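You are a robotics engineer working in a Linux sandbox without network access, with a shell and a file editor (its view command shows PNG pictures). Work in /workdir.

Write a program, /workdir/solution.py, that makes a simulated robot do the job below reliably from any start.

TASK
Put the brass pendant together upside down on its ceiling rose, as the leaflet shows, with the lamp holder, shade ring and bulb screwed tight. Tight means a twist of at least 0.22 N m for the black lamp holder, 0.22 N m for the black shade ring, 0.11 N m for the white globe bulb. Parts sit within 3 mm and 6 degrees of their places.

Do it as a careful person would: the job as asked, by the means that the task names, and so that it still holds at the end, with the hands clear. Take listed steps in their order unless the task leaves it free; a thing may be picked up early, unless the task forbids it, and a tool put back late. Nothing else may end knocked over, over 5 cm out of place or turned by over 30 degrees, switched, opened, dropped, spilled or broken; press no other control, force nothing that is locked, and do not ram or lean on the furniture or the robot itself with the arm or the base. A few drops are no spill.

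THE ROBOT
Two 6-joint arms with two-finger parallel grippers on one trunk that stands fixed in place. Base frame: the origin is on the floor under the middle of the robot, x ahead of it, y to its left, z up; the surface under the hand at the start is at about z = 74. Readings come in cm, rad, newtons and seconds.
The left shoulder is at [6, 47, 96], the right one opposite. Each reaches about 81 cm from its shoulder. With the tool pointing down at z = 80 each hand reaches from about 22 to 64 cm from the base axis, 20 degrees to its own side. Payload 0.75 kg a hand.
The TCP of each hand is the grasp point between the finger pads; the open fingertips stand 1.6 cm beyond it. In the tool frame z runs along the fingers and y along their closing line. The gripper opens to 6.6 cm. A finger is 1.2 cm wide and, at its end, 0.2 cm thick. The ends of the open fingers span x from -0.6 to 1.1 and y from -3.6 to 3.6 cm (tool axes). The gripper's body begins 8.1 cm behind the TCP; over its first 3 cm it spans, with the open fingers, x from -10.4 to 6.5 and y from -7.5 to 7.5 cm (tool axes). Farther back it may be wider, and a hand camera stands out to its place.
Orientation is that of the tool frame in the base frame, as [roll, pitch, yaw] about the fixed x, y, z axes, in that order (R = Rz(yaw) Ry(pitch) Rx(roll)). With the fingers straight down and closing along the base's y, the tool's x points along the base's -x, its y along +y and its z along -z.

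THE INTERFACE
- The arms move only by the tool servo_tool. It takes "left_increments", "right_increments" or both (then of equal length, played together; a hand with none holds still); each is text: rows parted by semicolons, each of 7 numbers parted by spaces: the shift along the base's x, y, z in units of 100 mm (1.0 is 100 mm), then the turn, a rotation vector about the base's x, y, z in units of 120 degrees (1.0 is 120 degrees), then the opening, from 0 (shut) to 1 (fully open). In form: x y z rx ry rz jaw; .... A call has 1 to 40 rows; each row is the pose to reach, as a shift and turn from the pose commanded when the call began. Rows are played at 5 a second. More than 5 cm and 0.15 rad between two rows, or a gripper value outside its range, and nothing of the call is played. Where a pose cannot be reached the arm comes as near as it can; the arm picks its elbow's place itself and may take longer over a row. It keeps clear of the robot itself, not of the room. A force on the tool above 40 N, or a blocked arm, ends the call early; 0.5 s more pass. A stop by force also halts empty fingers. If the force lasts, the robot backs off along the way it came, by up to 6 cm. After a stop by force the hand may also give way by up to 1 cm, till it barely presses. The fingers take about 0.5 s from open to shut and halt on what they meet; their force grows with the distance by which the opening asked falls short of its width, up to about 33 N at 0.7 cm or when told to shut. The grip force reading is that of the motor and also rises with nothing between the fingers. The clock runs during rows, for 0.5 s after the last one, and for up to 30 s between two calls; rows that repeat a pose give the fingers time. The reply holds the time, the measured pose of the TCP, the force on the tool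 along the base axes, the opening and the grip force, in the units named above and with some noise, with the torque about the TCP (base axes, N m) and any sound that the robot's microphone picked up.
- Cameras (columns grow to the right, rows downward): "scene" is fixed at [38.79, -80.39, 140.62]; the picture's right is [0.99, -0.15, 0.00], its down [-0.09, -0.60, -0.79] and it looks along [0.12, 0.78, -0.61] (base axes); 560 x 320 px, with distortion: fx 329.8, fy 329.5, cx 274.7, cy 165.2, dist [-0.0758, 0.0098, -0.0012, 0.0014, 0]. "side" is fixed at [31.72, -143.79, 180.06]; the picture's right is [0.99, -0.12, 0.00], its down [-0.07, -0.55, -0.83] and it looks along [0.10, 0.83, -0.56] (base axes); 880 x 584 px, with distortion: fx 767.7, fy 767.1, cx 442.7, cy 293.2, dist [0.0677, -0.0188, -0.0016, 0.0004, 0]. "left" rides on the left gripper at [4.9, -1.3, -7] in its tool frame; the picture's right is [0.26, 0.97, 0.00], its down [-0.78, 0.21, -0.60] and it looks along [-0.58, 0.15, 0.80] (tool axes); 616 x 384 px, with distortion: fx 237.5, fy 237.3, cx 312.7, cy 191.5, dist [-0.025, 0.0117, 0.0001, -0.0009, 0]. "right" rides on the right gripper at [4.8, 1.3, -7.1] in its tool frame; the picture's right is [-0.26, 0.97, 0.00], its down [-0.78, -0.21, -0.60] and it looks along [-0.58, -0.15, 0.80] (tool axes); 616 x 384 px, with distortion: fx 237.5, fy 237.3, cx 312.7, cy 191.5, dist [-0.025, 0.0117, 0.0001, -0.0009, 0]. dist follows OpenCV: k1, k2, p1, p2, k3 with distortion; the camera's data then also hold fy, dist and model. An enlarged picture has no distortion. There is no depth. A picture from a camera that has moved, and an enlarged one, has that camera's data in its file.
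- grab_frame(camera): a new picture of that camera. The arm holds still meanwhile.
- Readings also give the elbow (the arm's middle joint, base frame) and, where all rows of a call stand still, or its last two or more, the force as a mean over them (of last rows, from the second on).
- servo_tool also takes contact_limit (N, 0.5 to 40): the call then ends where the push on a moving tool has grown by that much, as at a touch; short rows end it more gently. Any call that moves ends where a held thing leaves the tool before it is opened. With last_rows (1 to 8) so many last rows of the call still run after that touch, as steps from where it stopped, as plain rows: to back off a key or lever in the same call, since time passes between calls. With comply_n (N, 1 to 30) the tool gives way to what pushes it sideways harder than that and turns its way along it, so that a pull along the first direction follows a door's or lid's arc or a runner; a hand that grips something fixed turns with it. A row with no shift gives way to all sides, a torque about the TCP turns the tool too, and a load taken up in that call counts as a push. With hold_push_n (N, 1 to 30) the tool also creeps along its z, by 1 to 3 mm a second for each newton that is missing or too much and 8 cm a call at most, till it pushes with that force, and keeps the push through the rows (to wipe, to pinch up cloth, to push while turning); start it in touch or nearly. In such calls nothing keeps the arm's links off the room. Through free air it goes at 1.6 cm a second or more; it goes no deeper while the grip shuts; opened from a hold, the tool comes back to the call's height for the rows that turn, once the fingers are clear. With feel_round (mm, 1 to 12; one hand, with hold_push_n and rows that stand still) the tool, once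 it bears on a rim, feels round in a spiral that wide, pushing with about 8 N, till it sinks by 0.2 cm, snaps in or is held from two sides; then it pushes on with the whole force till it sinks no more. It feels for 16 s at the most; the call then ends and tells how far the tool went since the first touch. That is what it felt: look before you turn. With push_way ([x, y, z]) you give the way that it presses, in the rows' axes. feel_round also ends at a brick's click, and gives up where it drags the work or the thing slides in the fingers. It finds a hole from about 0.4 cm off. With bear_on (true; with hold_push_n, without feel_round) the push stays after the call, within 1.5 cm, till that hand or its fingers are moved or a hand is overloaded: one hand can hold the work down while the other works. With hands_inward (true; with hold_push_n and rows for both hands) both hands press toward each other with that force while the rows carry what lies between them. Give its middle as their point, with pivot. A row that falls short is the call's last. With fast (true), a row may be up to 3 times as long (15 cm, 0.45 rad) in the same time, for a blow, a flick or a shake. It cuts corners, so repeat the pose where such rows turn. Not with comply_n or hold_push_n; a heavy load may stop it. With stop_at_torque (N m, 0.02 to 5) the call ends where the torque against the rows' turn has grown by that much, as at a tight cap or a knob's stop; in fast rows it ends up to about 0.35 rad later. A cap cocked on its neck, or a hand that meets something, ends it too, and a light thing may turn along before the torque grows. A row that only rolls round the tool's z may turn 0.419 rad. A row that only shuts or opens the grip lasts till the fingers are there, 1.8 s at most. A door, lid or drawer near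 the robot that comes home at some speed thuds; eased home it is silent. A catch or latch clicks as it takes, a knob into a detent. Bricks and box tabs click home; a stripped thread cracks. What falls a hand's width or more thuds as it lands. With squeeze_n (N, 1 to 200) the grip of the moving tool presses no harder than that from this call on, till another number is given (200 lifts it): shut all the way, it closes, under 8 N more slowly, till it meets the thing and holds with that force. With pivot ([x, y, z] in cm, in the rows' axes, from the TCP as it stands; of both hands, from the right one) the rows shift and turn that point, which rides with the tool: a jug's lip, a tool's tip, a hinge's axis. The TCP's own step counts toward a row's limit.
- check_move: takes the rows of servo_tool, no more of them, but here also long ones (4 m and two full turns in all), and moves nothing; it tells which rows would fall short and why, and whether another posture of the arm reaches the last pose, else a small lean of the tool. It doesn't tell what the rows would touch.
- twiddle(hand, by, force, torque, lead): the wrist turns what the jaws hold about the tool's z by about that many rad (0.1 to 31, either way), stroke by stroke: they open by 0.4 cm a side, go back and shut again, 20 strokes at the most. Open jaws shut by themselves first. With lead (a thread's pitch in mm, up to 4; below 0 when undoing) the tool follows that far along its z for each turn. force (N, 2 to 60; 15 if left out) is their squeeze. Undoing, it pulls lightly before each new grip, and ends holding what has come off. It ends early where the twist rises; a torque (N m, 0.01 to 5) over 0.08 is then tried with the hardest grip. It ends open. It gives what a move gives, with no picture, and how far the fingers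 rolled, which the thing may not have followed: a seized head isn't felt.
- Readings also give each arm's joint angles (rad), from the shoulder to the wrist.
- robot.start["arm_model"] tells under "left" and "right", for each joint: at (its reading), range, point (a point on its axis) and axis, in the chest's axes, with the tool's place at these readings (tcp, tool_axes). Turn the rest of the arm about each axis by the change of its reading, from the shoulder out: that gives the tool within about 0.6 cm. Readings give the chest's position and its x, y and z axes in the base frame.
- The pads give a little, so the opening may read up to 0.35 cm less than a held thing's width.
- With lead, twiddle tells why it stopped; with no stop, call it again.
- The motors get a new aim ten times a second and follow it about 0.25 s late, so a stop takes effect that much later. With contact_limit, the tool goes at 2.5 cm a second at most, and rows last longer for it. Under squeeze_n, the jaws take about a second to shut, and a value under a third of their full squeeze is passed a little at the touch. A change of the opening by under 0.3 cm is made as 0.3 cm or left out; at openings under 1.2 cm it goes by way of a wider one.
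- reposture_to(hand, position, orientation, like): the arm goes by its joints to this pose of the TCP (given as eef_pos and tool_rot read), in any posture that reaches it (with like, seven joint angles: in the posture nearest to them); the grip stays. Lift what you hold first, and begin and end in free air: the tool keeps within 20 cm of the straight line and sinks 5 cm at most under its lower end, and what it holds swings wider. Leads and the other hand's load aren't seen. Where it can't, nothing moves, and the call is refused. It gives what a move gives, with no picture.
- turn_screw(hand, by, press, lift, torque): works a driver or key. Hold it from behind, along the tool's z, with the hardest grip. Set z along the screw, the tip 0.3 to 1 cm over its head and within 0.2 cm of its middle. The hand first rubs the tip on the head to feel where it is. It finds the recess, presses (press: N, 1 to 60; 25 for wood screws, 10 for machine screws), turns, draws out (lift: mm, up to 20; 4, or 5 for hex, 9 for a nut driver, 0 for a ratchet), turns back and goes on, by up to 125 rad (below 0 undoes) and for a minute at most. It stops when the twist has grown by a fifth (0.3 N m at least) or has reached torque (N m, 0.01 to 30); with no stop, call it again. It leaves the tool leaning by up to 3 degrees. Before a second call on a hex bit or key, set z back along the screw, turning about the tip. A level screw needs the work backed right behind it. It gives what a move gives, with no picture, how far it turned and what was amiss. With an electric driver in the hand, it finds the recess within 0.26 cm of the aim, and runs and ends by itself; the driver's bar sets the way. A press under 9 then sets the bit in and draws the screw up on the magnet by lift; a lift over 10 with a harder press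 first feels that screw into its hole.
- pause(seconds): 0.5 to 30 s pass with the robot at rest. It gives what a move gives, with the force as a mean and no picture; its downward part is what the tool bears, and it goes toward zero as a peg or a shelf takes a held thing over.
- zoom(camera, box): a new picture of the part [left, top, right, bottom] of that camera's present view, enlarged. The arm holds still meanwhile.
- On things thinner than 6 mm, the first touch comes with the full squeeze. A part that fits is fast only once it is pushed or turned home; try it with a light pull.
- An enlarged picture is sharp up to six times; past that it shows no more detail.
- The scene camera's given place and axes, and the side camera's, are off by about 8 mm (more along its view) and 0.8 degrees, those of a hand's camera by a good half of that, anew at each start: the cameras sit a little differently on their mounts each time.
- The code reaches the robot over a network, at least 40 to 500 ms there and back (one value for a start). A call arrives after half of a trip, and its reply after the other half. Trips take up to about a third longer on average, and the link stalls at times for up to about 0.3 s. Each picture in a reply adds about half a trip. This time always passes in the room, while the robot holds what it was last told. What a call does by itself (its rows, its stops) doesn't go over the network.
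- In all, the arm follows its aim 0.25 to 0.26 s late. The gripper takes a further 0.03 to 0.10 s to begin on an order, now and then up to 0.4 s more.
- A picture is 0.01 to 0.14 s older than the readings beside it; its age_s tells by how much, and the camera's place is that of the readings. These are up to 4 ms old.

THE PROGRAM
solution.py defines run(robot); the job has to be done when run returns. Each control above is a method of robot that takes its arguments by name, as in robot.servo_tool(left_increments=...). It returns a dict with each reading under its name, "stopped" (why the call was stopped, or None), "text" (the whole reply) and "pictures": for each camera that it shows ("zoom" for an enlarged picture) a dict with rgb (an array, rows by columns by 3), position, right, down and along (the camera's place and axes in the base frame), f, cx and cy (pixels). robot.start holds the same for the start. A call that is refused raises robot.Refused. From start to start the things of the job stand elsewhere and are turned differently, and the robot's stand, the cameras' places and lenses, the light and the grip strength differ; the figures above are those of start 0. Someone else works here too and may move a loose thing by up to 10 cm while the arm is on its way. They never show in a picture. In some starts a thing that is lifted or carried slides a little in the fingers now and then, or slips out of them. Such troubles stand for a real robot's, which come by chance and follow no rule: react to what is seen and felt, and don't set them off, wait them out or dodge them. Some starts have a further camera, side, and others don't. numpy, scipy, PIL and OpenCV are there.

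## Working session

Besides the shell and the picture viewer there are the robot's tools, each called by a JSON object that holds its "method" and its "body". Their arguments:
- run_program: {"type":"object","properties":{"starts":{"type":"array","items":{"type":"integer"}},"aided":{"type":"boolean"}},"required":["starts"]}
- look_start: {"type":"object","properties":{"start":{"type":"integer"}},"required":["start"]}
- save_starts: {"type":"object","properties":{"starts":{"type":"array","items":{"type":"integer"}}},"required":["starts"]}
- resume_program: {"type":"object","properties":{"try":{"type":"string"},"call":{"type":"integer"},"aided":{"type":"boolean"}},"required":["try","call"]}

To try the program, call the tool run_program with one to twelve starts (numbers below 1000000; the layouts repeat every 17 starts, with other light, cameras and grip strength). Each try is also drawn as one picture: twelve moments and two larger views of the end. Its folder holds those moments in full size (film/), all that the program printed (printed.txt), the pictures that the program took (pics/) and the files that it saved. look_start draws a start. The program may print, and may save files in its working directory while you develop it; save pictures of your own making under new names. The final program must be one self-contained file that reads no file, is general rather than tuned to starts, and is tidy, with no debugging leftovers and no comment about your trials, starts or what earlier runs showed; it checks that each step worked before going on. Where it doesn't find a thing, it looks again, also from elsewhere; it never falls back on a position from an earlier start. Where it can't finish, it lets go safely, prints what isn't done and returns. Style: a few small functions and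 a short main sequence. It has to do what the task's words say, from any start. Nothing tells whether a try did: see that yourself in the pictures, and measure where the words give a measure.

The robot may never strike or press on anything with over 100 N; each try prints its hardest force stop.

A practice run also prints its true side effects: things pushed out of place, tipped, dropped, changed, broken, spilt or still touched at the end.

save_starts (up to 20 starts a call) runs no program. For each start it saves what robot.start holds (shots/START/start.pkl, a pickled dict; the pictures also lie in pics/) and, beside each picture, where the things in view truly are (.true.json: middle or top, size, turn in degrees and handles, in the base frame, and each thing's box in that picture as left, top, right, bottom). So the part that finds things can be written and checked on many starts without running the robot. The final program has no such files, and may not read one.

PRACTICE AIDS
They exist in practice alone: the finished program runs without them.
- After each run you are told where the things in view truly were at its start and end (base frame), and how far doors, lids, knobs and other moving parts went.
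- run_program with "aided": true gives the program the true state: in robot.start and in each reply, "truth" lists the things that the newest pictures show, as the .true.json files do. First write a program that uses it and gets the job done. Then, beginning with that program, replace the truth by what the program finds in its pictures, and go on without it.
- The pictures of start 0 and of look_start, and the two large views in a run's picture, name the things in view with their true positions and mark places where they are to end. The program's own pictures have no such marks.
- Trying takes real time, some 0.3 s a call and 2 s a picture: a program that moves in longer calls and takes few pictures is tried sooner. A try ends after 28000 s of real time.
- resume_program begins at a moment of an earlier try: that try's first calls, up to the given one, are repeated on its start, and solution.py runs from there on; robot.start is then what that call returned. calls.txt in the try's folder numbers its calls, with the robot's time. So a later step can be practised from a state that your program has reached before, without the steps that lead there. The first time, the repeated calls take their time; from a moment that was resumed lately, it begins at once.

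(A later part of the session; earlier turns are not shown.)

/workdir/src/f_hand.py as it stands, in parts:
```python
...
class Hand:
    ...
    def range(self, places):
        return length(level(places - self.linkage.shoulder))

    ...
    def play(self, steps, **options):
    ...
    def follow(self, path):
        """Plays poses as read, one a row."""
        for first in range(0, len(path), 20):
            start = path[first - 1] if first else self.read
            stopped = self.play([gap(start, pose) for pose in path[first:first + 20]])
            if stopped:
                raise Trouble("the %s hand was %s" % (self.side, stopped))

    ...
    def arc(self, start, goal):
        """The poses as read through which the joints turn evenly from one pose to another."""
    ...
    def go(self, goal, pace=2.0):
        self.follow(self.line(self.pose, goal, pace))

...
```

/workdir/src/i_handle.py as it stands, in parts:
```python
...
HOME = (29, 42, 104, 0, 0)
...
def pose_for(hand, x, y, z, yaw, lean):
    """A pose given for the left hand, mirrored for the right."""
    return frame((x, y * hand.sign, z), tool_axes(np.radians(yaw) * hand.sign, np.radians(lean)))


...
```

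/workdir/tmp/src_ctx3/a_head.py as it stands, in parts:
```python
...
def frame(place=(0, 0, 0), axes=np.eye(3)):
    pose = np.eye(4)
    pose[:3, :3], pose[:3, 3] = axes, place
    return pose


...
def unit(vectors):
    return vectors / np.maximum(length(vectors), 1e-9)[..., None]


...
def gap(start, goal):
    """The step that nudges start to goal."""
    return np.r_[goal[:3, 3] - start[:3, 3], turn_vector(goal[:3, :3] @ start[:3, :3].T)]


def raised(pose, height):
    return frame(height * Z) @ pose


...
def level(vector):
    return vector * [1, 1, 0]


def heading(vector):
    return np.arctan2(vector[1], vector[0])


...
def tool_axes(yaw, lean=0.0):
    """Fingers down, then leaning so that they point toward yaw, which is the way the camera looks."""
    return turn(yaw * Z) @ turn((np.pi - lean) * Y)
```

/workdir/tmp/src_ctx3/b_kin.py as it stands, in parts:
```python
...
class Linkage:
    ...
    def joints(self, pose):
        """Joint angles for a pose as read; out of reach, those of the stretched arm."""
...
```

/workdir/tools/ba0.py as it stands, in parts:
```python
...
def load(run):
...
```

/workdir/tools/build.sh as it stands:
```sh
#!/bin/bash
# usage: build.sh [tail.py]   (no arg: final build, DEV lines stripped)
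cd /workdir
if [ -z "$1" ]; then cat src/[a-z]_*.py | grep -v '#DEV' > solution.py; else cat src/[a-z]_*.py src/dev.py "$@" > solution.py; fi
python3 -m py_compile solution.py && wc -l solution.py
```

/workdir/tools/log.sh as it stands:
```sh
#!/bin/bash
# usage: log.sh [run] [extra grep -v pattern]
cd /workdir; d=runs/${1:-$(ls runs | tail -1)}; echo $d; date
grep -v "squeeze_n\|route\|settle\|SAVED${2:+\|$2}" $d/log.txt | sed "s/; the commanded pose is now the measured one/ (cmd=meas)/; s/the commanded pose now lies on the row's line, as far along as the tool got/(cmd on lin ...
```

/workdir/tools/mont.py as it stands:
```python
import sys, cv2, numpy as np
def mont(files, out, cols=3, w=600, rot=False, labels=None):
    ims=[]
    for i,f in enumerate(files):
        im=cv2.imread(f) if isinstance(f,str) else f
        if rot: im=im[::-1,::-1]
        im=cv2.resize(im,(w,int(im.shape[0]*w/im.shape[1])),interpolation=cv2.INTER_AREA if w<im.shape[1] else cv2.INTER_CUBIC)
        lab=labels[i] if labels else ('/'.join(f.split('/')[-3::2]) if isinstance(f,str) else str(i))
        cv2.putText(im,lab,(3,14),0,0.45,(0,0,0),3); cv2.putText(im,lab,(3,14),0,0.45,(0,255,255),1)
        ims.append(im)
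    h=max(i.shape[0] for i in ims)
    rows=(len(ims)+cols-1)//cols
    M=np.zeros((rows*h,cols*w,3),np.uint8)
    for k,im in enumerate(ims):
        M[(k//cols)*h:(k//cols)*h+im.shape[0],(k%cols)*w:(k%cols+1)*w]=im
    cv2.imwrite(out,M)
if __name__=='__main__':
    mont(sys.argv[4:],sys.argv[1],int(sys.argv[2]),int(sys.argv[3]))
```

```bash
cd /workdir && W=200 tools/log.sh "" "vs truth\|lower\|twist\|lookout\|handy\|pause\|reposture\|calib" | sed 's/| rose.*//'
```

```text
runs/018_start2
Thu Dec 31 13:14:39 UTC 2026
[53 88s] fingers left 0.798 [-0.01 0.02 -0.1 ]
[54 88s] fingers right 0.759 [-0. -0.02 -0.02]
[54 88s] FETCH collar 0.53
[54 88s] TAKE collar right [41.34 -1.81 75.86] z [ 0.11 0.17 -0.98] x [-0.54 -0.82 -0.21]
[66 130s] hold [0.37 0.03 1.8 ] [-6.42 0.3 ] 3.74
[66 130s] MOUNT collar
[70 136s] hold [0.43 0.08 1.85] [-6.33 0.14] 3.74
[76 143s] depth [0.05 0.05 1.35] [-1.4, -0.5, -0.6] collar [50.2, -21.5, 88.3] yaw 174.0 tilt 0 
[78 148s] depth [ 0.08 0.09 -0.37] [-0.7, -0.8, 2.0] collar [50.2, -21.4, 86.6] yaw 174.0 tilt 1 
[79 160s] > right {'hold_push_n': 5, 'feel_round': 4, } [50.4, -21.57, 79.83] F [-0.2, 0.7, 4.5] M [-0.15, 0.11, 0.0] open 3.74 26.4
[79 160s] depth [ 0.03 0.1 -8.36] [-0.2, 0.7, 4.5] collar [50.2, -21.4, 78.6] yaw 174.0 tilt 1 
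[79 160s] depth [ 0.03 0.1 -8.36] [-0.2, 0.7, 4.5] collar [50.2, -21.4, 78.6] yaw 174.0 tilt 1 
[84 164s] seated collar 0.691 0.9 [ 0.06 0.08 -0.07] 0.109
[84 164s] FETCH sleeve inf
[84 164s] TAKE sleeve left [61.03 15.8 77.32] z [ 0.33 -0.17 -0.93] x [-0.82 0.43 -0.37]
[96 182s] hold [ 1.03 -0.02 3.12] [-21.44 0.37] 2.73
[100 188s] hold [ 1.04 -0.01 3.13] [-21.46 0.24] 2.73
[108 198s] TAKE sleeve right [29.48 -1.98 77.32] z [ 0. 0. -1.] x [-0.56 -0.83 -0. ]
[121 218s] hold [0.03 0.04 3.02] [ 0.2 -0.24] 2.67
[121 218s] MOUNT sleeve
[125 225s] hold [0.03 0.04 3.04] [ 0.5 -0.25] 2.67
[130 232s] depth [0.05 0.03 0.94] [0.8, 0.8, -1.5] sleeve [50.2, -21.4, 89.1] yaw 64.0 tilt 0 
[132 237s] depth [ 0.18 0.12 -0.13] [-6.2, -2.9, 0.6] sleeve [50.3, -21.4, 88.1] yaw 64.0 tilt 1 
[133 245s] > right {'hold_push_n': 5, 'feel_round': 4, } STOP:row 3 (right hand): it sank and bears again, or is held from two sides (cmd=meas) ['the right tool went since the first touch: [-0.08, -0.
[133 245s] depth [ 0.19 0.1 -6.8 ] [-2.6, -1.4, 2.1] sleeve [50.2, -21.4, 81.4] yaw 64.0 tilt 1 
[133 245s] depth [ 0.19 0.1 -6.8 ] [-2.6, -1.4, 2.1] sleeve [50.2, -21.4, 81.4] yaw 64.0 tilt 1 
[138 249s] seated sleeve 0.793 0.4 [ 0.05 0.04 -0.08] 0.594
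[138 249s] FETCH boss inf
[138 249s] TAKE boss left [61.24 1.01 75.88] z [ 0.65 -0.41 -0.64] x [-0.54 0.34 -0.77]
[150 267s] hold [0.88 0.01 1.71] [-49.07 -0.23] 5.22
[155 275s] hold [0.87 0.03 1.78] [-49.17 -0.17] 5.22
[163 284s] TAKE boss right [30.59 -1.67 76.11] z [ 0. 0. -1.] x [-0.42 -0.91 -0. ]
[175 305s] > right {} STOP:row 1 (right hand): the held thing left the tool (cmd=meas) [30.7, -2.09, 78.06] F [2.6, 4.0, -0.7] M [-0.13, 0.11, -0.02] open 0.0 17.1
[175 305s] TROUBLE the boss slipped out of the fingers
[228 389s] FETCH boss 0.033
[228 389s] TAKE boss right [30.23 -2.44 76.04] z [ 0. 0. -1.] x [-0.37 -0.93 -0. ]
[239 420s] hold [0.04 0. 1.87] [0.14 0.28] 5.05
[239 420s] MOUNT boss
[243 427s] hold [0.09 0.01 1.91] [0.66 0.26] 5.05
[249 436s] depth [-0.03 0.08 0.94] [4.2, 2.3, -2.8] boss [50.2, -21.4, 87.9] yaw 133.0 tilt 1 
[251 441s] depth [0.19 0.16 0.2 ] [-1.9, -0.3, 0.2] boss [50.4, -21.3, 87.2] yaw 133.0 tilt 1 
[252 447s] > right {'hold_push_n': 5, 'feel_round': 4, } STOP:row 3 (right hand): it sank and bears again, or is held from two sides (cmd=meas) ['the right tool went since the first touch: [-0.25, -0.
[252 447s] depth [ 0.1 0.05 -2.78] [3.1, 0.3, 0.1] boss [50.3, -21.4, 84.2] yaw 133.0 tilt 0 
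[252 447s] depth [ 0.1 0.05 -2.78] [3.1, 0.3, 0.1] boss [50.3, -21.4, 84.2] yaw 133.0 tilt 0 
[257 451s] seated boss 0.897 0.983 [ 0.08 0.08 -0.06] 0.506
[257 451s] FETCH holder 0.152
[257 451s] TAKE holder right [ 34.25 -16.26 77.79] z [ 0. 0. -1.] x [-0.65 -0.76 -0. ]
[268 463s] hold [0.26 0.02 3.62] [-0.27 -0.23] 3.8
[268 463s] MOUNT holder
[272 468s] hold [0.29 0.04 3.67] [-0.48 -0.33] 3.8
[280 482s] depth [-0.14 -0.08 1.92] [-5.2, -3.9, -1.5] holder [50.1, -21.6, 90.5] yaw -92.0 tilt 0 
[282 486s] depth [ 0.1 0. -0.26] [-3.7, -1.8, 3.9] holder [50.3, -21.5, 88.2] yaw -92.0 tilt 1 
[283 490s] > right {'hold_push_n': 5, 'feel_round': 4, } STOP:row 3 (right hand): it sank and bears again, or is held from two sides (cmd=meas) ['the right tool went since the first touch: [-0.06, 0.0
[283 490s] depth [ 0.05 0. -0.82] [-0.4, 0.0, 0.0] holder [50.2, -21.5, 87.7] yaw -92.0 tilt 0 
[283 490s] depth [ 0.05 0. -0.82] [-0.4, 0.0, 0.0] holder [50.2, -21.5, 87.7] yaw -92.0 tilt 0 
[288 494s] seated holder 0.761 0.824 [-0.02 -0.01 -0.11] 0.407
[288 494s] SCREW holder
[292 497s] seated holder 0.76 0.796 [-0. -0.02 -0.15] 0.42
[298 505s] regrip [-0.01 -0.03 -0.01] 0.012 [0.11 0.1 ]
[300 516s] > right {'stop_at_torque': 0.1} [50.22, -21.52, 89.53] F [-3.8, -2.0, -0.2] M [0.0, 0.0, 0.02] open 3.86 6.8
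[300 516s] stroke 4.987 [ 0.01 0.01 -0. ] 0.02 holder [50.2, -21.5, 87.6] yaw -17.0 tilt 0
[303 521s] regrip [-0.07 -0.11 -0.19] 0.191 [-0.14 -0.15]
[305 532s] > right {'stop_at_torque': 0.1} [50.14, -21.7, 89.3] F [-0.1, -0.1, 2.2] M [0.05, 0.07, 0.05] open 3.83 5.9
[305 532s] stroke 9.984 [-0.07 -0.17 -0.15] 0.05 holder [50.2, -21.5, 87.5] yaw 57.0 tilt 0
[308 538s] regrip [-0.02 -0.05 -0.17] 0.171 [-0.02 -0.16]
[310 549s] > right {'stop_at_torque': 0.1} [50.15, -21.63, 89.24] F [-2.3, -2.2, -0.9] M [0.0, 0.19, 0.07] open 3.86 5.5
[310 549s] stroke 14.977 [-0.06 -0.1 -0.13] 0.07 holder [50.2, -21.5, 87.5] yaw 132.0 tilt 0
[313 554s] regrip [ 0.02 0.14 -0.1 ] 0.104 [0.12 0.11]
[315 562s] > right {'stop_at_torque': 0.1} [50.19, -21.52, 89.19] F [-4.5, -3.1, 0.4] M [0.15, -0.02, 0.06] open 3.83 6.0
[315 562s] stroke 19.973 [-0.02 0.02 -0.1 ] 0.06 holder [50.2, -21.5, 87.4] yaw -155.0 tilt 0
[318 568s] regrip [-0.02 0.02 -0.14] 0.143 [-0.01 -0.04]
[320 576s] > right {'stop_at_torque': 0.1} [50.21, -21.55, 89.13] F [2.7, 1.0, 2.1] M [-0.02, 0.09, 0.09] open 3.86 6.7
[320 576s] stroke 24.958 [ 0. -0.01 -0.08] 0.09 holder [50.2, -21.5, 87.3] yaw -80.0 tilt 0
[323 581s] regrip [ 0.11 0.11 -0.02] 0.025 [0.29 0.2 ]
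[325 586s] > right {'stop_at_torque': 0.1} STOP:row 3 (right hand): the torque grew by the amount asked (cmd=meas) [50.51, -21.76, 89.16] F [4.4, 2.2, 0.7] M [-0.2, 0.12, -0.14] open 3.86 6.2
[325 586s] stroke 25.301 [ 0.3 -0.22 -0.05] -0.14 holder [50.2, -21.5, 87.3] yaw -90.0 tilt 0
[335 595s] regrip [-0.35 -0.33 0.07] 0.699 [-1.64 -1. ]
[358 616s] tight holder [50.0, -21.6, 87.3] yaw -105.0 tilt 0 
[362 619s] seated holder 0.738 0.87 [-0.31 -0.18 -0.1 ] 0.539
[362 619s] FETCH shade 1.2
[362 619s] TAKE shade right [ 52.34 -40.85 78. ] z [-0.04 -0.32 -0.95] x [-0.99 0.13 -0. ]
[374 635s] hold [ 0.24 -6.74 6.38] [ -0.1 -18.08] 0.38
[374 635s] MOUNT shade
[378 642s] hold [ 0.27 -6.71 6.56] [ -0.24 -18.19] 0.38
[387 654s] depth [-0.01 -0.04 1.37] [-4.1, -5.3, -3.0] shade [49.8, -21.6, 93.2] yaw 141.0 tilt 0 
[389 658s] depth [ 0.11 0.3 -0.44] [0.8, 2.2, 4.0] shade [49.9, -21.3, 91.7] yaw 141.0 tilt 2 
[389 658s] depth [ 0.11 0.3 -0.44] [0.8, 2.2, 4.0] shade [49.9, -21.3, 91.7] yaw 141.0 tilt 2 
[390 663s] depth [-0.05 0.25 -1.05] [0.7, 2.5, 0.9] shade [49.8, -21.2, 91.5] yaw 143.0 tilt 6 
[391 666s] depth [-0.05 0.04 -2.66] [-1.5, 0.7, 5.2] shade [49.7, -21.6, 89.8] yaw 140.0 tilt 4 
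[396 670s] seated shade 0.789 0.978 [ 0.14 -0.11 -0.14] 0.33
[396 670s] FETCH washer 0.241
[396 670s] TAKE washer right [ 34.72 -31.69 75.72] z [ 0. -0. -1.] x [-0.91 0.4 -0. ]
[406 683s] hold [0.48 0.03 1.7 ] [ 0.31 -0.29] 5.22
[406 683s] MOUNT washer
[410 690s] hold [0.48 0.05 1.7 ] [-0.62 0.06] 5.22
[416 695s] depth [ 0.02 -0.02 0.84] [0.7, 0.7, 2.5] washer [50.0, -21.6, 90.8] yaw -29.0 tilt 1 
[418 700s] depth [-0.03 -0.16 -1.23] [-0.5, -0.2, 1.5] washer [50.0, -21.7, 88.7] yaw -30.0 tilt 1 
[418 700s] depth [-0.03 -0.16 -1.23] [-0.5, -0.2, 1.5] washer [50.0, -21.7, 88.7] yaw -30.0 tilt 1 
[418 700s] depth [-0.03 -0.16 -1.23] [-0.5, -0.2, 1.5] washer [50.0, -21.7, 88.7] yaw -30.0 tilt 1 
[419 703s] depth [-0.04 -0.05 -3.03] [0.8, -1.1, 4.7] washer [50.0, -21.7, 86.9] yaw -30.0 tilt 0 
[424 707s] seated washer 0.766 0.923 [-0. -0.03 0.03] 0.469
[424 707s] FETCH ring 0.154
[424 707s] TAKE ring right [ 36.58 -46.61 75.79] z [ 0. -0. -1.] x [-1. 0.07 -0. ]
[434 720s] hold [ 0.24 -0. 1.88] [ 1.84 -0. ] 5.25
[434 720s] MOUNT ring
[439 728s] hold [0.24 0.02 1.93] [1.95 0.14] 5.25
[450 745s] depth [-0.03 0.08 0.09] [0.4, 0.8, -1.4] ring [50.0, -21.5, 90.2] yaw 16.0 tilt 0 
[452 749s] depth [-0.03 0.01 -0.68] [1.4, 1.1, 0.8] ring [50.0, -21.6, 89.5] yaw 16.0 tilt 0 
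[452 749s] depth [-0.03 0.01 -0.68] [1.4, 1.1, 0.8] ring [50.0, -21.6, 89.5] yaw 16.0 tilt 0 
[452 749s] depth [-0.03 0.01 -0.68] [1.4, 1.1, 0.8] ring [50.0, -21.6, 89.5] yaw 16.0 tilt 0 
[453 752s] depth [ 0.05 0.1 -1.22] [2.7, 1.6, 1.7] ring [50.1, -21.5, 88.9] yaw 15.0 tilt 1 
[458 755s] seated ring 0.725 0.972 [-0.06 -0. 0.11] 0.247
[458 755s] SCREW ring
[462 760s] seated ring 0.738 0.853 [-0.02 -0.01 0.09] 0.149
[468 768s] regrip [ 0.08 -0.06 -0.18] 0.182 [-0.01 -0.05]
[470 776s] > right {'stop_at_torque': 0.1} [49.92, -21.67, 89.55] F [0.2, -0.4, -1.0] M [-0.1, 0.11, 0.06] open 5.28 5.1
[470 776s] stroke 4.988 [-0.04 0.02 -0.16] 0.06 ring [49.9, -21.6, 88.3] yaw 90.0 tilt 0
[473 781s] regrip [ 0.01 -0.1 -0.14] 0.144 [-0.13 -0.03]
[475 788s] > right {'stop_at_torque': 0.1} [49.93, -21.72, 89.43] F [3.7, 1.8, 0.1] M [-0.09, 0.14, 0.06] open 5.28 6.6
[475 788s] stroke 9.979 [-0.03 -0.03 -0.12] 0.06 ring [49.9, -21.6, 88.2] yaw 165.0 tilt 0
[478 794s] regrip [ 0.07 -0.02 0.13] -0.126 [0.13 0. ]
[480 804s] > right {'stop_at_torque': 0.1} [49.96, -21.69, 89.48] F [-2.4, -0.2, 0.6] M [0.11, -0.05, 0.02] open 5.28 5.0
[480 804s] stroke 14.971 [0. 0. 0.08] 0.02 ring [49.9, -21.6, 88.0] yaw -121.0 tilt 0
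[483 810s] regrip [ 0.07 -0.04 0.23] -0.235 [ 0.02 -0.04]
[485 819s] > right {'stop_at_torque': 0.1} STOP:row 19 (right hand): the torque grew by the amount asked (cmd=meas) [49.9, -21.7, 89.5] F [-1.9, -2.0, 0.6] M [0.07, -0.05, -0.25] open 5.19 5.8
[485 819s] stroke 19.056 [-0.06 -0.01 0.23] -0.25 ring [49.9, -21.6, 87.9] yaw 13.0 tilt 0
[493 828s] regrip [-0.35 -0.2 0.01] 0.559 [-1.34 -0.81]
[512 846s] tight ring [49.9, -21.7, 87.9] yaw 4.0 tilt 0 
[516 849s] seated ring 0.774 0.929 [-0.14 -0.07 0.1 ] 0.13
[516 849s] FETCH bulb inf
[516 849s] TAKE bulb left [38.1 19.93 76.75] z [ 0. 0. -1.] x [-0.92 -0.39 -0. ]
[529 869s] hold [-4.37 1.4 1.61] [ 70.08 -16.15] 4.12
[532 879s] > left {} ['left hand out of reach, approached as far as the arm can: row 2 (row 2: the arm is stretched; short by 0.8 cm and 0.122 rad)'] [32.55, -1.45, 97.75] F [-2.6, 3.9, 0.3] M [-0.01,
[535 882s] hold [-4.38 1.53 1.63] [ 67.75 -17.49] 3.97
[543 891s] TAKE bulb right [31.87 -2.11 76.9 ] z [-0.61 0.21 -0.77] x [ 0.72 -0.25 -0.64]
[557 915s] TROUBLE the bulb does not sit in the fingers as it should
[558 918s] > right {} STOP:row 6 (right hand): the held thing left the tool (cmd=meas) [32.54, -1.68, 90.19] F [5.2, 5.6, 1.0] M [-0.04, 0.15, 0.1] open 0.0 20.1
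[558 918s] TROUBLE the bulb slipped out of the fingers
[613 1010s] FETCH bulb 11.367
[613 1010s] TAKE bulb right [41.72 -9.65 76.53] z [ 0.53 0.19 -0.83] x [0.49 0.72 0.49]
[625 1035s] hold [4.06 0.07 3.68] [-48.56 -0.8 ] 4.26
[625 1035s] MOUNT bulb
[630 1046s] hold [3.87 0.29 3.79] [-46.22 -3.46] 4.26
[640 1061s] depth [-0.02 -0.06 0.43] [-0.4, -0.8, -0.9] bulb [50.1, -21.8, 93.5] yaw 43.0 tilt 1 
[642 1066s] depth [0.17 0.21 0.02] [-1.7, -1.4, 6.5] bulb [50.2, -21.5, 93.1] yaw 43.0 tilt 1 
[643 1082s] > right {'hold_push_n': 5, 'feel_round': 4, } ['the right tool went since the first touch: [-0.04, -0.02, -0.1]'] [50.09, -22.24, 94.68] F [-6.3, -5.2, 9.5] M [-0.13, -0.03, 0.06] open 4.2
[643 1082s] depth [ 0.21 0.17 -0.08] [-6.3, -5.2, 9.5] bulb [50.3, -21.5, 93.1] yaw 43.0 tilt 6 
[643 1082s] TROUBLE the bulb does not go on
[703 1184s] FETCH bulb 11.242
[703 1184s] TAKE bulb right [41.71 -9.64 76.54] z [ 0.53 0.18 -0.83] x [0.51 0.71 0.49]
[715 1209s] hold [4.13 0.13 3.64] [-48.51 -1.32] 4.26
[715 1209s] MOUNT bulb
[721 1222s] hold [4.04 0.34 3.69] [-47.25 -3.67] 4.23
[732 1240s] depth [0.09 0.18 0.55] [3.0, 0.6, -0.8] bulb [50.1, -21.4, 93.7] yaw 71.0 tilt 1 
[734 1244s] depth [ 0.11 -0.01 -0.21] [-2.3, -1.5, 4.7] bulb [50.1, -21.6, 92.9] yaw 71.0 tilt 0 
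[735 1253s] > right {'hold_push_n': 5, 'feel_round': 4, } STOP:row 3 (right hand): it sank and bears again, or is held from two sides (cmd=meas) ['the right tool went since the first touch: [-0.16, -0
[735 1253s] depth [ 0.05 -0.04 -0.63] [-1.1, 0.1, 2.0] bulb [49.9, -21.7, 92.5] yaw 71.0 tilt 0 
[736 1256s] depth [-0.03 -0.14 -0.63] [-4.7, -1.9, 2.6] bulb [49.9, -21.7, 92.5] yaw 70.0 tilt 0 
[741 1260s] seated bulb 0.706 0.983 [-0.06 -0.15 0.44] 0.25
[741 1260s] SCREW bulb
[746 1268s] seated bulb 0.417 1.0 [ 0.03 -0.2 0.09] 0.547
[752 1275s] regrip [-0.05 0.03 -0.16] 0.157 [-0.11 -0.04]
[754 1283s] > right {'stop_at_torque': 0.1} [49.93, -21.69, 94.14] F [1.7, 0.3, 0.3] M [0.0, -0.03, 0.03] open 4.35 4.2
[754 1283s] stroke 4.988 [-0.09 0. 0.17] 0.03 bulb [49.9, -21.7, 92.3] yaw 149.0 tilt 0
[757 1288s] regrip [0.03 0.03 0.21] -0.21 [0.23 0.22]
[759 1296s] > right {'stop_at_torque': 0.1} [49.95, -21.7, 94.17] F [-4.2, -1.5, -0.2] M [0.09, -0.05, 0.02] open 4.35 3.9
[759 1296s] stroke 9.985 [-0.07 -0.01 0.44] 0.02 bulb [49.9, -21.7, 92.0] yaw -137.0 tilt 0
[765 1305s] regrip [0.14 0.05 0.05] -0.738 [0.76 0.38]
[767 1312s] > right {'stop_at_torque': 0.1} [49.96, -21.64, 93.73] F [-3.8, -1.0, -0.9] M [-0.02, 0.02, 0.06] open 4.35 4.1
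[767 1312s] stroke 14.982 [-0.06 0.06 0.12] 0.06 bulb [50.0, -21.6, 91.7] yaw -65.0 tilt 0
[773 1321s] regrip [0.16 0.02 0.08] -0.481 [0.57 0.4 ]
[775 1330s] > right {'stop_at_torque': 0.1} STOP:row 21 (right hand): the torque grew by the amount asked (cmd=meas) [50.0, -21.55, 93.32] F [1.0, 0.5, 0.3] M [-0.03, -0.03, -0.13] open 4.38 3.5
[775 1330s] stroke 19.805 [-0.02 0.15 -0.29] -0.13 bulb [50.0, -21.6, 91.4] yaw 23.0 tilt 0
[782 1340s] regrip [-0.09 -0.11 -0.03] 0.993 [-0.88 -0.63]
[845 1401s] tight bulb [49.9, -21.7, 91.4] yaw 10.0 tilt 0 
[849 1404s] seated bulb 0.705 1.0 [-0.1 -0.22 -0.01] 0.641
```

```bash
cd /workdir && R=runs/018_start2; grep "lower" $R/log.txt | sed 's/.*lower//; s/  */ /g' | paste - - - ; grep twist $R/log.txt | sed 's/ [0-9]*s\] *twist//; s/  */ /g' | tr '\n' ' ' | cut -c1-3000; python3 tools/mont.py tmp/m.png 3 520 $(ls $R/fit_*bulb*.jpg | head -12)
```

```text
 [ 0.04 -0.17 0.05] [-0.34 0.44 0.06]	 [ 0.21 0.03 -0.01] [-0.16 0.08 0.01]	 [ 0.1 0.02 -0.03] [-0.39 -0.34 0.28]
 [-0.04 0.35 -0.11] [0.8 0.17 0.08]	 [0.08 0.21 0.19] [ 0.47 -0.2 -0.21]	 [0.08 0.26 0.38] [ 0.63 -1.14 0.03]
 [ 0.07 -0.13 0.08] [ 0.02 -0.51 -0.38]	 [-0.13 0.09 -0.11] [ 0.59 -0.25 -0.01]	 [ 0.01 -0.04 -0.02] [ 0.12 0.27 -0.06]
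 [0.12 0.11 0.07] [ 0.19 -0.39 -0.22]	 [0.02 0.16 0.17] [ 0.85 -1.42 0.07]	 [-0.05 0.06 0.08] [ 0.23 -0.04 0.18]
 [ 0.05 -0.09 -0.04] [0.04 0.07 0.09]	 [0.04 0.06 0.05] [ 0.11 -0.05 0.24]	 [-0.19 0.11 0.08] [-0.26 0.3 0.17]
 [0.14 0.07 0.04] [-0.2 0.49 -0.15]	 [-0.24 -0.14 -0.05] [-0.22 0.45 -0.08]	 [-0.02 0.03 0.16] [-0.29 0.01 -0.09]
 [-0.02 0.03 -0.1 ] [0.14 0.18 0.11]	 [-0.23 -0.15 0.05] [-0.73 1.12 -0.17]	 [-0.01 0.09 0.08] [ 0.21 0.04 -0.07]
 [-0.05 0.08 -0.11] [0.08 0.04 0.19]	 [-0.14 0.18 -0.03] [0.59 0.28 0.1 ]	 [-0.14 -0.15 -0.11] [-0.1 0.45 -0.01]
 [0.04 0.06 0.11] [ 0.15 0.05 -0.3 ]	 [-0.2 -0.09 -0.15] [-0.26 0.86 -0.05]	 [-0.03 0.03 -0.08] [-0.14 -0.07 -0.03]
 [0.2 0.08 0.09] [ 0.66 -0.55 -0. ]	 [-0.34 -0.24 -0.12] [-0.42 0.97 -0.06]	 [0.01 0.02 0.31] [0.07 0.06 0.18]
[300 [0.02] 2.487 [305 [0.05] 2.497 [310 [0.07] 2.493 [315 [0.06] 2.496 [320 [0.09] 2.486 [325 [-0.14] -2.157 [337 [0.18] -2.496 [338 [0.18] -2.479 [339 [0.22] -2.454 [340 [0.18] -2.433 [341 [0.26] -2.417 [342 [0.27] -2.396 [343 [0.32] -2.378 [344 [0.33] -2.357 [345 [0.29] -2.333 [346 [0.3] -2.31 [347 [0.37] -2.296 [350 [0.37, 0.34, 0.33, 0.3] -2.296 [351 [0.35] -2.271 [352 [0.33] -2.249 [353 [0.33] -2.235 [354 [0.34] -2.209 [355 [0.39] -2.193 [358 [0.39, 0.36, 0.38, 0.33] -2.193 [470 [0.06] 2.488 [475 [0.06] 2.491 [480 [0.02] 2.492 [485 [-0.25] 1.585 [495 [0.23] -2.501 [496 [0.31] -2.495 [497 [0.31] -2.474 [498 [0.34] -2.453 [499 [0.33] -2.431 [500 [0.33] -2.412 [501 [0.37] -2.392 [504 [0.37, 0.36, 0.32, 0.3] -2.392 [505 [0.4] -2.37 [508 [0.4, 0.37, 0.35, 0.28] -2.37 [509 [0.41] -2.354 [512 [0.41, 0.4, 0.37, 0.36] -2.354 [754 [0.03] 2.488 [759 [0.02] 2.497 [767 [0.06] 2.497 [775 [-0.13] 2.323 [784 [0.02] -2.494 [785 [0.12] -2.494 [786 [0.18] -2.492 [787 [0.19] -2.479 [788 [0.18] -2.473 [789 [0.15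] -2.454 [790 [0.23] -2.444 [793 [0.23, 0.18, 0.19, 0.17] -2.444 [794 [0.2] -2.432 [795 [0.23] -2.422 [798 [0.23, 0.19, 0.18, 0.14] -2.422 [799 [0.19] -2.415 [800 [0.24] -2.401 [803 [0.24, 0.2, 0.19, 0.19] -2.401 [804 [0.2] -2.394 [805 [0.22] -2.381 [808 [0.22, 0.21, 0.21, 0.17] -2.381 [809 [0.22] -2.363 [812 [0.22, 0.2, 0.16, 0.19] -2.363 [813 [0.21] -2.358 [814 [0.21] -2.346 [815 [0.2] -2.337 [816 [0.25] -2.323 [819 [0.25, 0.18, 0.21, 0.17] -2.323 [820 [0.21] -2.312 [821 [0.23] -2.305 [824 [0.23, 0.19, 0.17, 0.18] -2.305 [825 [0.24] -2.294 [828 [0.24, 0.22, 0.18, 0.21] -2.294 [829 [0.19] -2.284 [830 [0.22] -2.27 [833 [0.22, 0.18, 0.2, 0.18] -2.27 [834 [0.23] -2.259 [837 [0.23, 0.21, 0.21, 0.19] -2.259 [838 [0.22] -2.247 [841 [0.22, 0.27, 0.19, 0.15] -2.247 [842 [0.24] -2.237 [845 [0.24, 0.25, 0.23, 0.19] -2.237 
```

View /workdir/tmp/m.png

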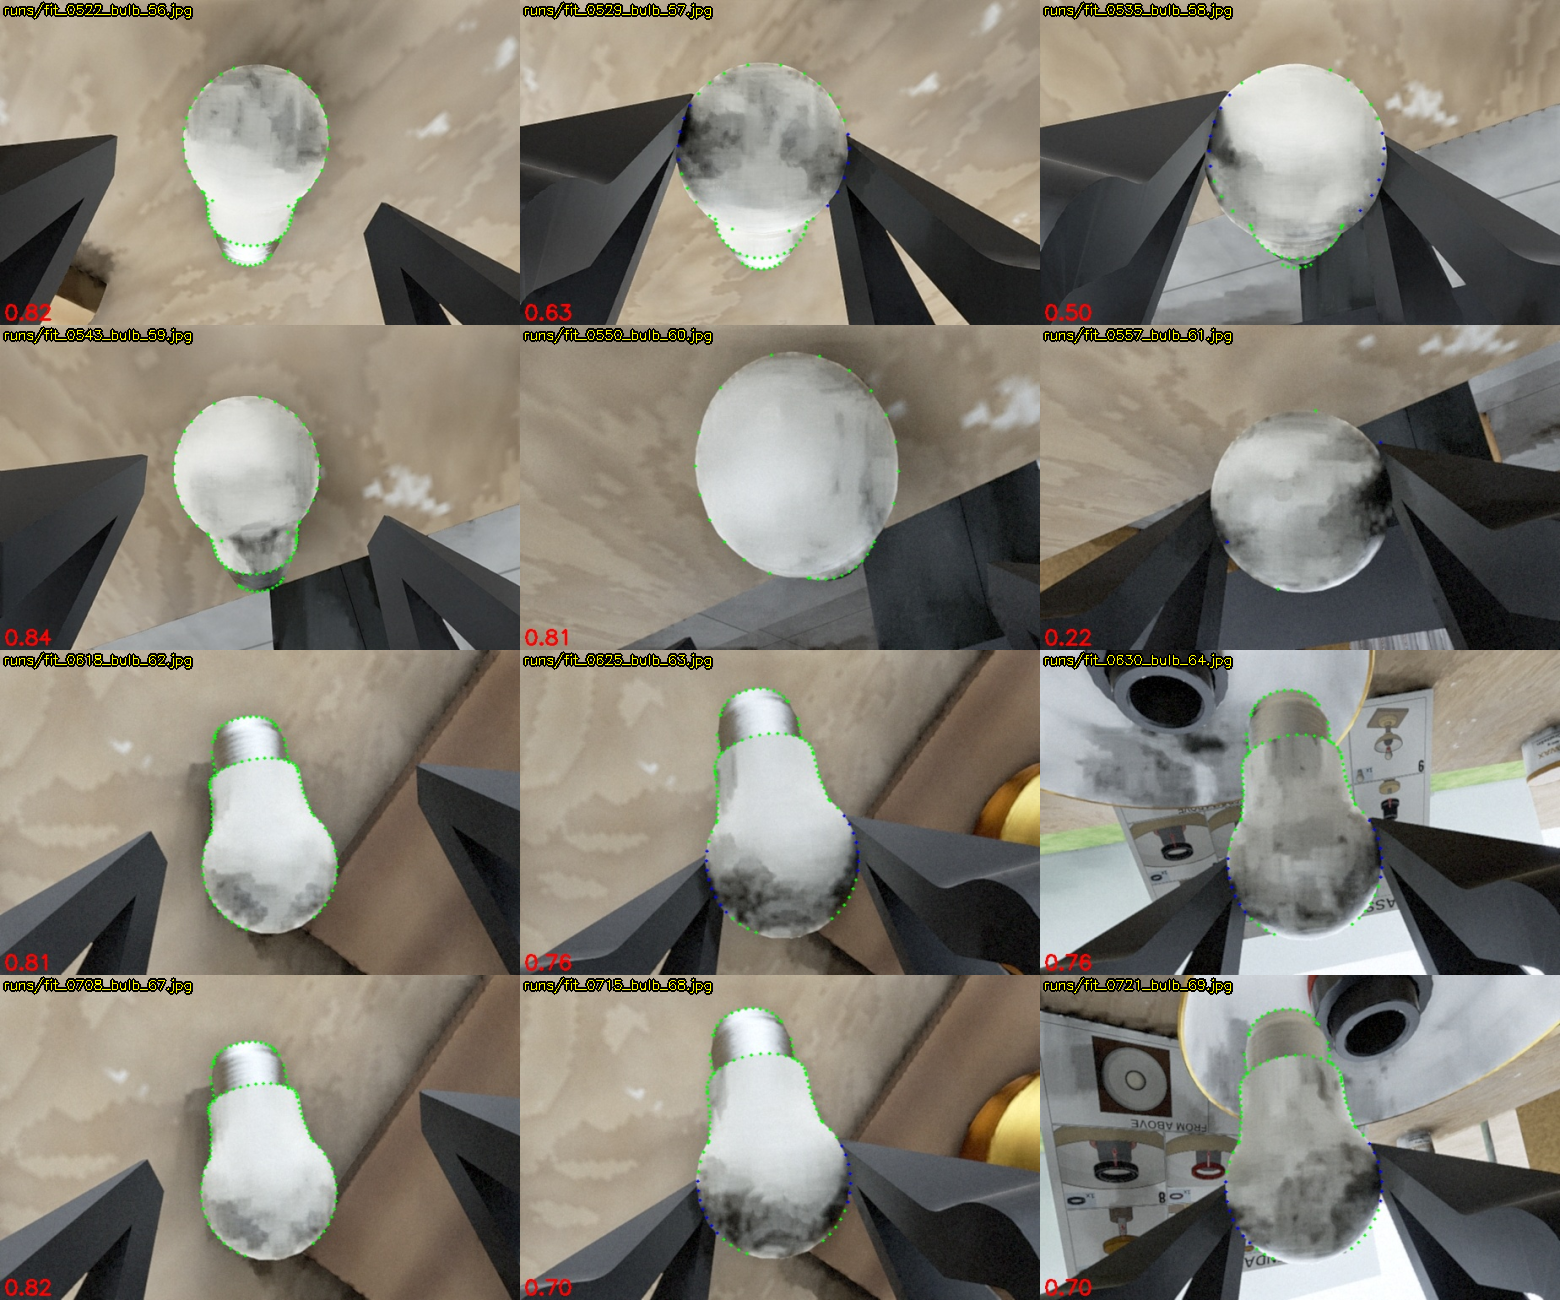

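View /workdir/runs/018_start2/film.png

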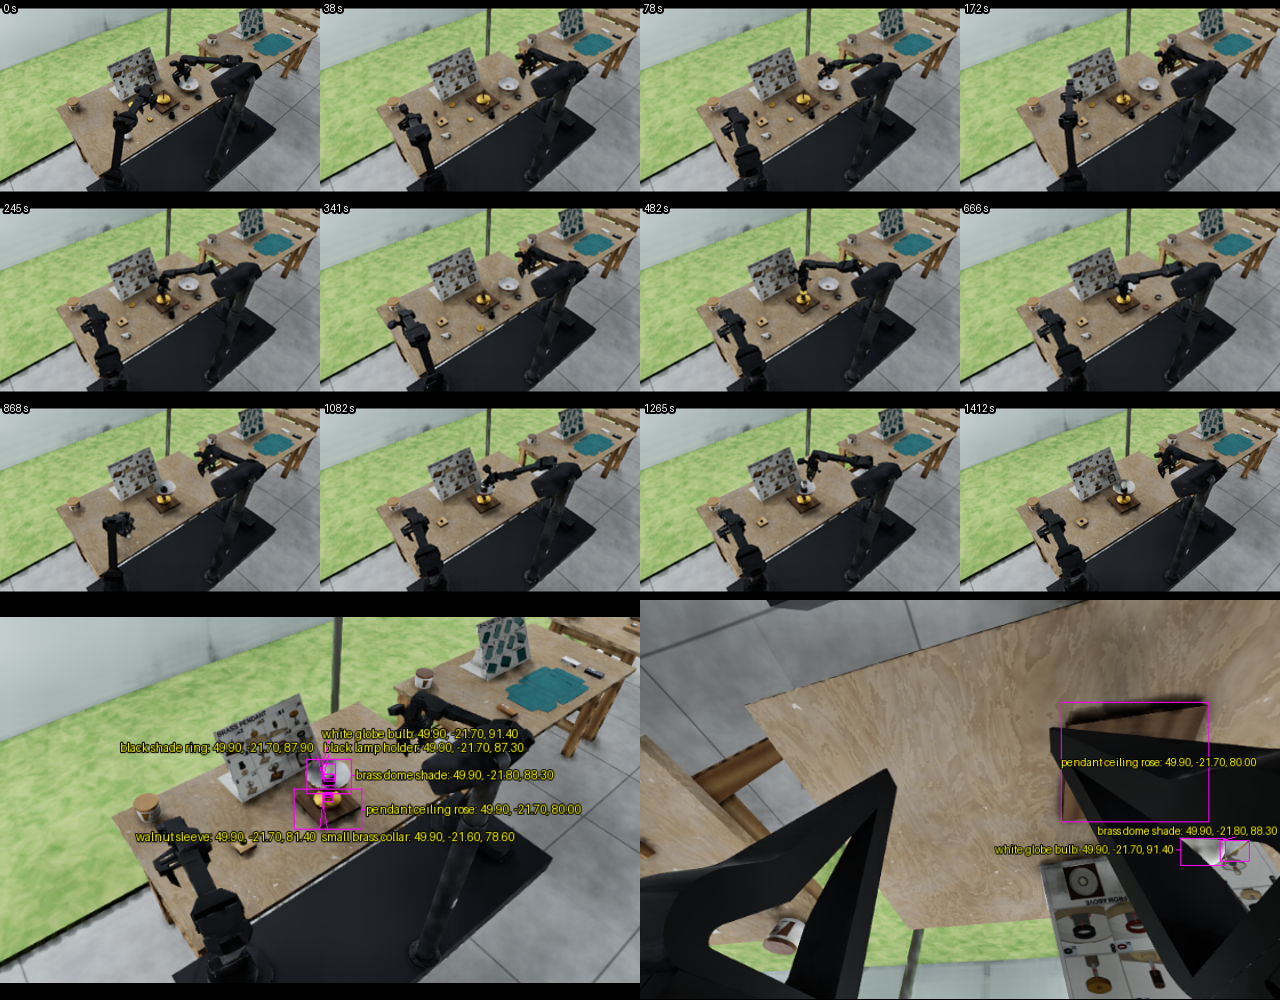

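```bash
cd /workdir && cat > exp/e8.py <<'E'
def run(robot):
    readings = dict(robot.start); h = Hand(robot, "right", readings); L = Hand(robot, "left", readings)
    L.follow(L.arc(L.pose, pose_for(L, *HOME)))
    rng = np.random.default_rng(0); out = []
    for rep in range(6):
        p = np.array([48, -20, 88.]) + rng.uniform(-3, 2, 3) * [1, 1, 0]
        goal = frame(p, tool_axes(heading(p - h.linkage.shoulder), [0, 0, .6][rep % 3]))
        side_way = np.cross(Z, unit(level(p - h.linkage.shoulder)))
        for name, step, rows, dither in (("a", .25, 1, 0), ("b", .25, 4, 0), ("c", .25, 4, .25), ("d", .15, 1, 0)):
            st = frame(np.r_[rng.uniform(-4, 4, 2), 5]) @ goal
            h.follow(h.arc(h.pose, st)); h.go(raised(goal, 3))
            for z in np.arange(2.25, -.6, -step):
                g = gap(h.read, raised(goal, z))
                h.play([g + dither * k * np.r_[side_way, 0, 0, 0] for k in (1, -.7, .3, 0)[-rows:]])
                out.append((name, rep, z, gap(raised(goal, z), h.read), h.linkage.joints(h.read) - h.linkage.joints(raised(goal, z)), side_way))
    pickle.dump(out, open("out.pkl", "wb"))
E
tools/build.sh exp/e8.py
```

```text
1593 solution.py
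```

{"method": "run_program", "body": {"starts": [2,5], "aided": true}}

```text
start 2: the program ran to its end; ended at 401 s after 379 calls; force stops 0; side effects: none; picture: runs/019_start2/film.png
truly, at the start (base frame, cm): pendant ceiling rose middle [50.2, -21.5, 80.0], turned -178.0 degrees; small brass collar middle [41.4, -1.9, 74.8], turned -153.0 degrees; walnut sleeve middle [61.2, 15.7, 76.0], turned 124.0 degrees; wide brass boss middle [61.8, 0.6, 74.8], turned -96.0 degrees; brass dome shade middle [51.1, -49.3, 76.1], turned 81.0 degrees; red heat washer middle [34.5, -31.7, 74.4], turned -105.0 degrees; black lamp holder middle [34.1, -16.6, 76.3], turned -78.0 degrees; black shade ring middle [36.4, -46.8, 74.6], turned -70.0 degrees; white globe bulb middle [38.9, 20.6, 76.0], turned 85.0 degrees; bulb block middle [52.0, 16.0, 75.0], turned -90.0 degrees
truly, at the end (base frame, cm): pendant ceiling rose middle [50.2, -21.4, 80.0], turned -178.0 degrees; small brass collar middle [41.4, -1.9, 74.8], turned -153.0 degrees; walnut sleeve middle [61.2, 15.7, 76.0], turned 124.0 degrees; wide brass boss middle [61.8, 0.6, 74.8], turned -96.0 degrees; brass dome shade middle [51.1, -49.3, 76.1], turned 81.0 degrees; red heat washer middle [34.5, -31.7, 74.4], turned -105.0 degrees; black lamp holder middle [34.1, -16.6, 76.3], turned -78.0 degrees; black shade ring middle [36.4, -46.8, 74.6], turned -70.0 degrees; white globe bulb middle [38.9, 20.6, 76.0], turned 85.0 degrees; pendant leaflet middle [81.4, -15.8, 87.3], turned -88.0 degrees; bulb block middle [52.0, 16.0, 75.0], turned -90.0 degrees

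start 5: the program ran to its end; ended at 398 s after 379 calls; force stops 0; side effects: none; picture: runs/019_start5/film.png
truly, at the start (base frame, cm): pendant ceiling rose middle [47.6, -0.4, 80.0], turned -80.0 degrees; small brass collar middle [55.0, 16.1, 74.8], turned -51.0 degrees; walnut sleeve middle [59.9, 22.8, 76.0], turned 176.0 degrees; wide brass boss middle [37.9, 28.8, 74.8], turned 160.0 degrees; brass dome shade middle [49.3, -31.6, 76.1], turned -160.0 degrees; red heat washer middle [29.7, -15.4, 74.4], turned -103.0 degrees; black lamp holder middle [40.6, 16.3, 76.3], turned -154.0 degrees; black shade ring middle [32.9, -30.6, 74.6], turned -3.0 degrees; white globe bulb middle [27.7, 9.4, 76.0], turned -23.0 degrees; bulb block middle [47.0, 31.0, 75.0], turned -90.0 degrees
truly, at the end (base frame, cm): pendant ceiling rose middle [47.6, -0.4, 80.0], turned -80.0 degrees; small brass collar middle [55.0, 16.1, 74.8], turned -51.0 degrees; walnut sleeve middle [59.9, 22.8, 76.0], turned 176.0 degrees; wide brass boss middle [37.9, 28.8, 74.8], turned 160.0 degrees; brass dome shade middle [49.3, -31.6, 76.1], turned -160.0 degrees; red heat washer middle [29.7, -15.4, 74.4], turned -103.0 degrees; black lamp holder middle [40.6, 16.3, 76.3], turned -154.0 degrees; black shade ring middle [32.9, -30.6, 74.6], turned -3.0 degrees; white globe bulb middle [27.7, 9.4, 76.0], turned -23.0 degrees; pendant leaflet middle [75.8, -3.1, 87.3], turned -93.0 degrees; bulb block middle [47.0, 31.0, 75.0], turned -90.0 degrees
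```

```bash
cd /workdir && cat > tmp/an.py <<'E'
import pickle,glob,sys,numpy as np
np.set_printoptions(suppress=True,linewidth=200,precision=1)
for f in sorted(glob.glob(f'runs/{sys.argv[1]}_*/out.pkl')):
    o=pickle.load(open(f,'rb')); print(f)
    for n in sorted({r[0] for r in o}):
        R=[r for r in o if r[0]==n and r[2]<.3]
        t=np.array([r[3][:3]@r[5] for r in R])*10; ra=np.array([r[3][:3]@np.cross(r[5],[0,0,1]) for r in R])*10; z=np.array([r[3][2] for r in R])*10
        print(n,'tang %.2f+-%.2f rad %.2f+-%.2f z %.2f+-%.2f'%(t.mean(),t.std(),ra.mean(),ra.std(),z.mean(),z.std()),'max %.1f'%np.hypot(t,ra).max(),np.mean([r[4] for r in R],0)*1e3,np.std([r[4] for r in R],0)*1e3)
for r in o:
    if r[0]==sys.argv[2] and r[1]==0: print('%.2f'%r[2],r[3][:3]*10,r[4]*1e3)
E
python3 tmp/an.py 019 a
```

```text
runs/019_start2/out.pkl
a tang 0.07+-0.80 rad 0.07+-0.92 z 0.30+-1.40 max 2.5 [ 0.3 -0.5 -0.2 -0.5 -0.   0.2] [1.8 3.2 4.7 7.2 5.2 9. ]
b tang -0.15+-0.62 rad -0.11+-0.87 z -0.17+-1.27 max 2.2 [-0.1  0.2  0.2 -0.4  0.2  0.6] [1.3 2.1 3.2 4.3 3.1 5.4]
c tang 0.13+-0.71 rad 0.17+-0.71 z 0.23+-1.45 max 1.9 [ 0.2 -0.1 -0.5  0.3 -0.1 -0.6] [1.5 2.7 2.4 5.1 3.7 5.9]
d tang -0.28+-0.86 rad 0.12+-0.77 z 0.23+-0.96 max 3.1 [-0.4 -0.6  0.4 -0.7 -1.   0.3] [1.7 2.2 2.8 5.4 4.5 6.4]
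runs/019_start5/out.pkl
a tang 0.31+-0.61 rad -0.12+-0.86 z -0.10+-0.98 max 1.9 [ 0.8  0.   0.2 -0.   0.2  0.6] [1.5 1.6 3.  7.9 4.5 9.8]
b tang -0.21+-0.74 rad -0.07+-0.64 z 0.01+-0.92 max 2.2 [-0.6 -0.6  1.   0.6 -1.2 -0.2] [0.7 2.  3.6 9.2 4.4 9.1]
c tang -0.02+-0.59 rad -0.15+-0.86 z 0.06+-1.03 max 2.3 [ 0.1 -0.5  0.4 -0.   0.4 -0.1] [1.7 1.7 2.5 8.3 4.8 8.9]
d tang -0.11+-0.70 rad -0.06+-0.95 z -0.16+-0.99 max 2.3 [-0.1  0.3  0.1  0.2 -0.1  0.1] [ 1.2  2.2  2.6  9.2  5.  10. ]
2.25 [ 0.3  1.3 -0.1] [ 2.2  4.6 -7.5 -0.4  4.9 -0.9]
2.00 [2.2 1.7 1.9] [  0.5   2.6 -11.1   0.6   1.5  -0.9]
1.75 [1.5 1.1 1.7] [ 0.2 -0.4 -5.3  0.6 -1.3 -1.2]
1.50 [ 0.1 -0.3 -0.8] [-0.4 -1.5  5.4 -0.4 -6.9 -1.5]
1.25 [-1.8 -1.3 -1.4] [-0.5  0.   4.9  0.4  4.1  1.2]
1.00 [ 0.4 -0.3 -0.1] [-1.1  0.6 -0.7  0.6  0.1  0.5]
0.75 [1.2 0.3 2.1] [-0.5 -1.9 -4.1 -0.4  1.   1.4]
0.50 [ 1.3 -0.1  0.8] [-1.3 -0.8 -1.4 -0.4 -2.8  0.6]
0.25 [ 0.9 -0.2  0.6] [-1.   1.4 -4.6 -0.6  3.2 -6. ]
0.00 [-0.4 -0.9 -0.7] [-1.2 -0.6  3.6  0.4 -1.   2.4]
-0.25 [-1.5 -0.4 -1.1] [0.8 0.9 2.3 0.5 3.8 2.4]
-0.50 [-1.  -0.1 -1. ] [ 1.6  2.8 -1.3 -1.7  5.5  1. ]
```

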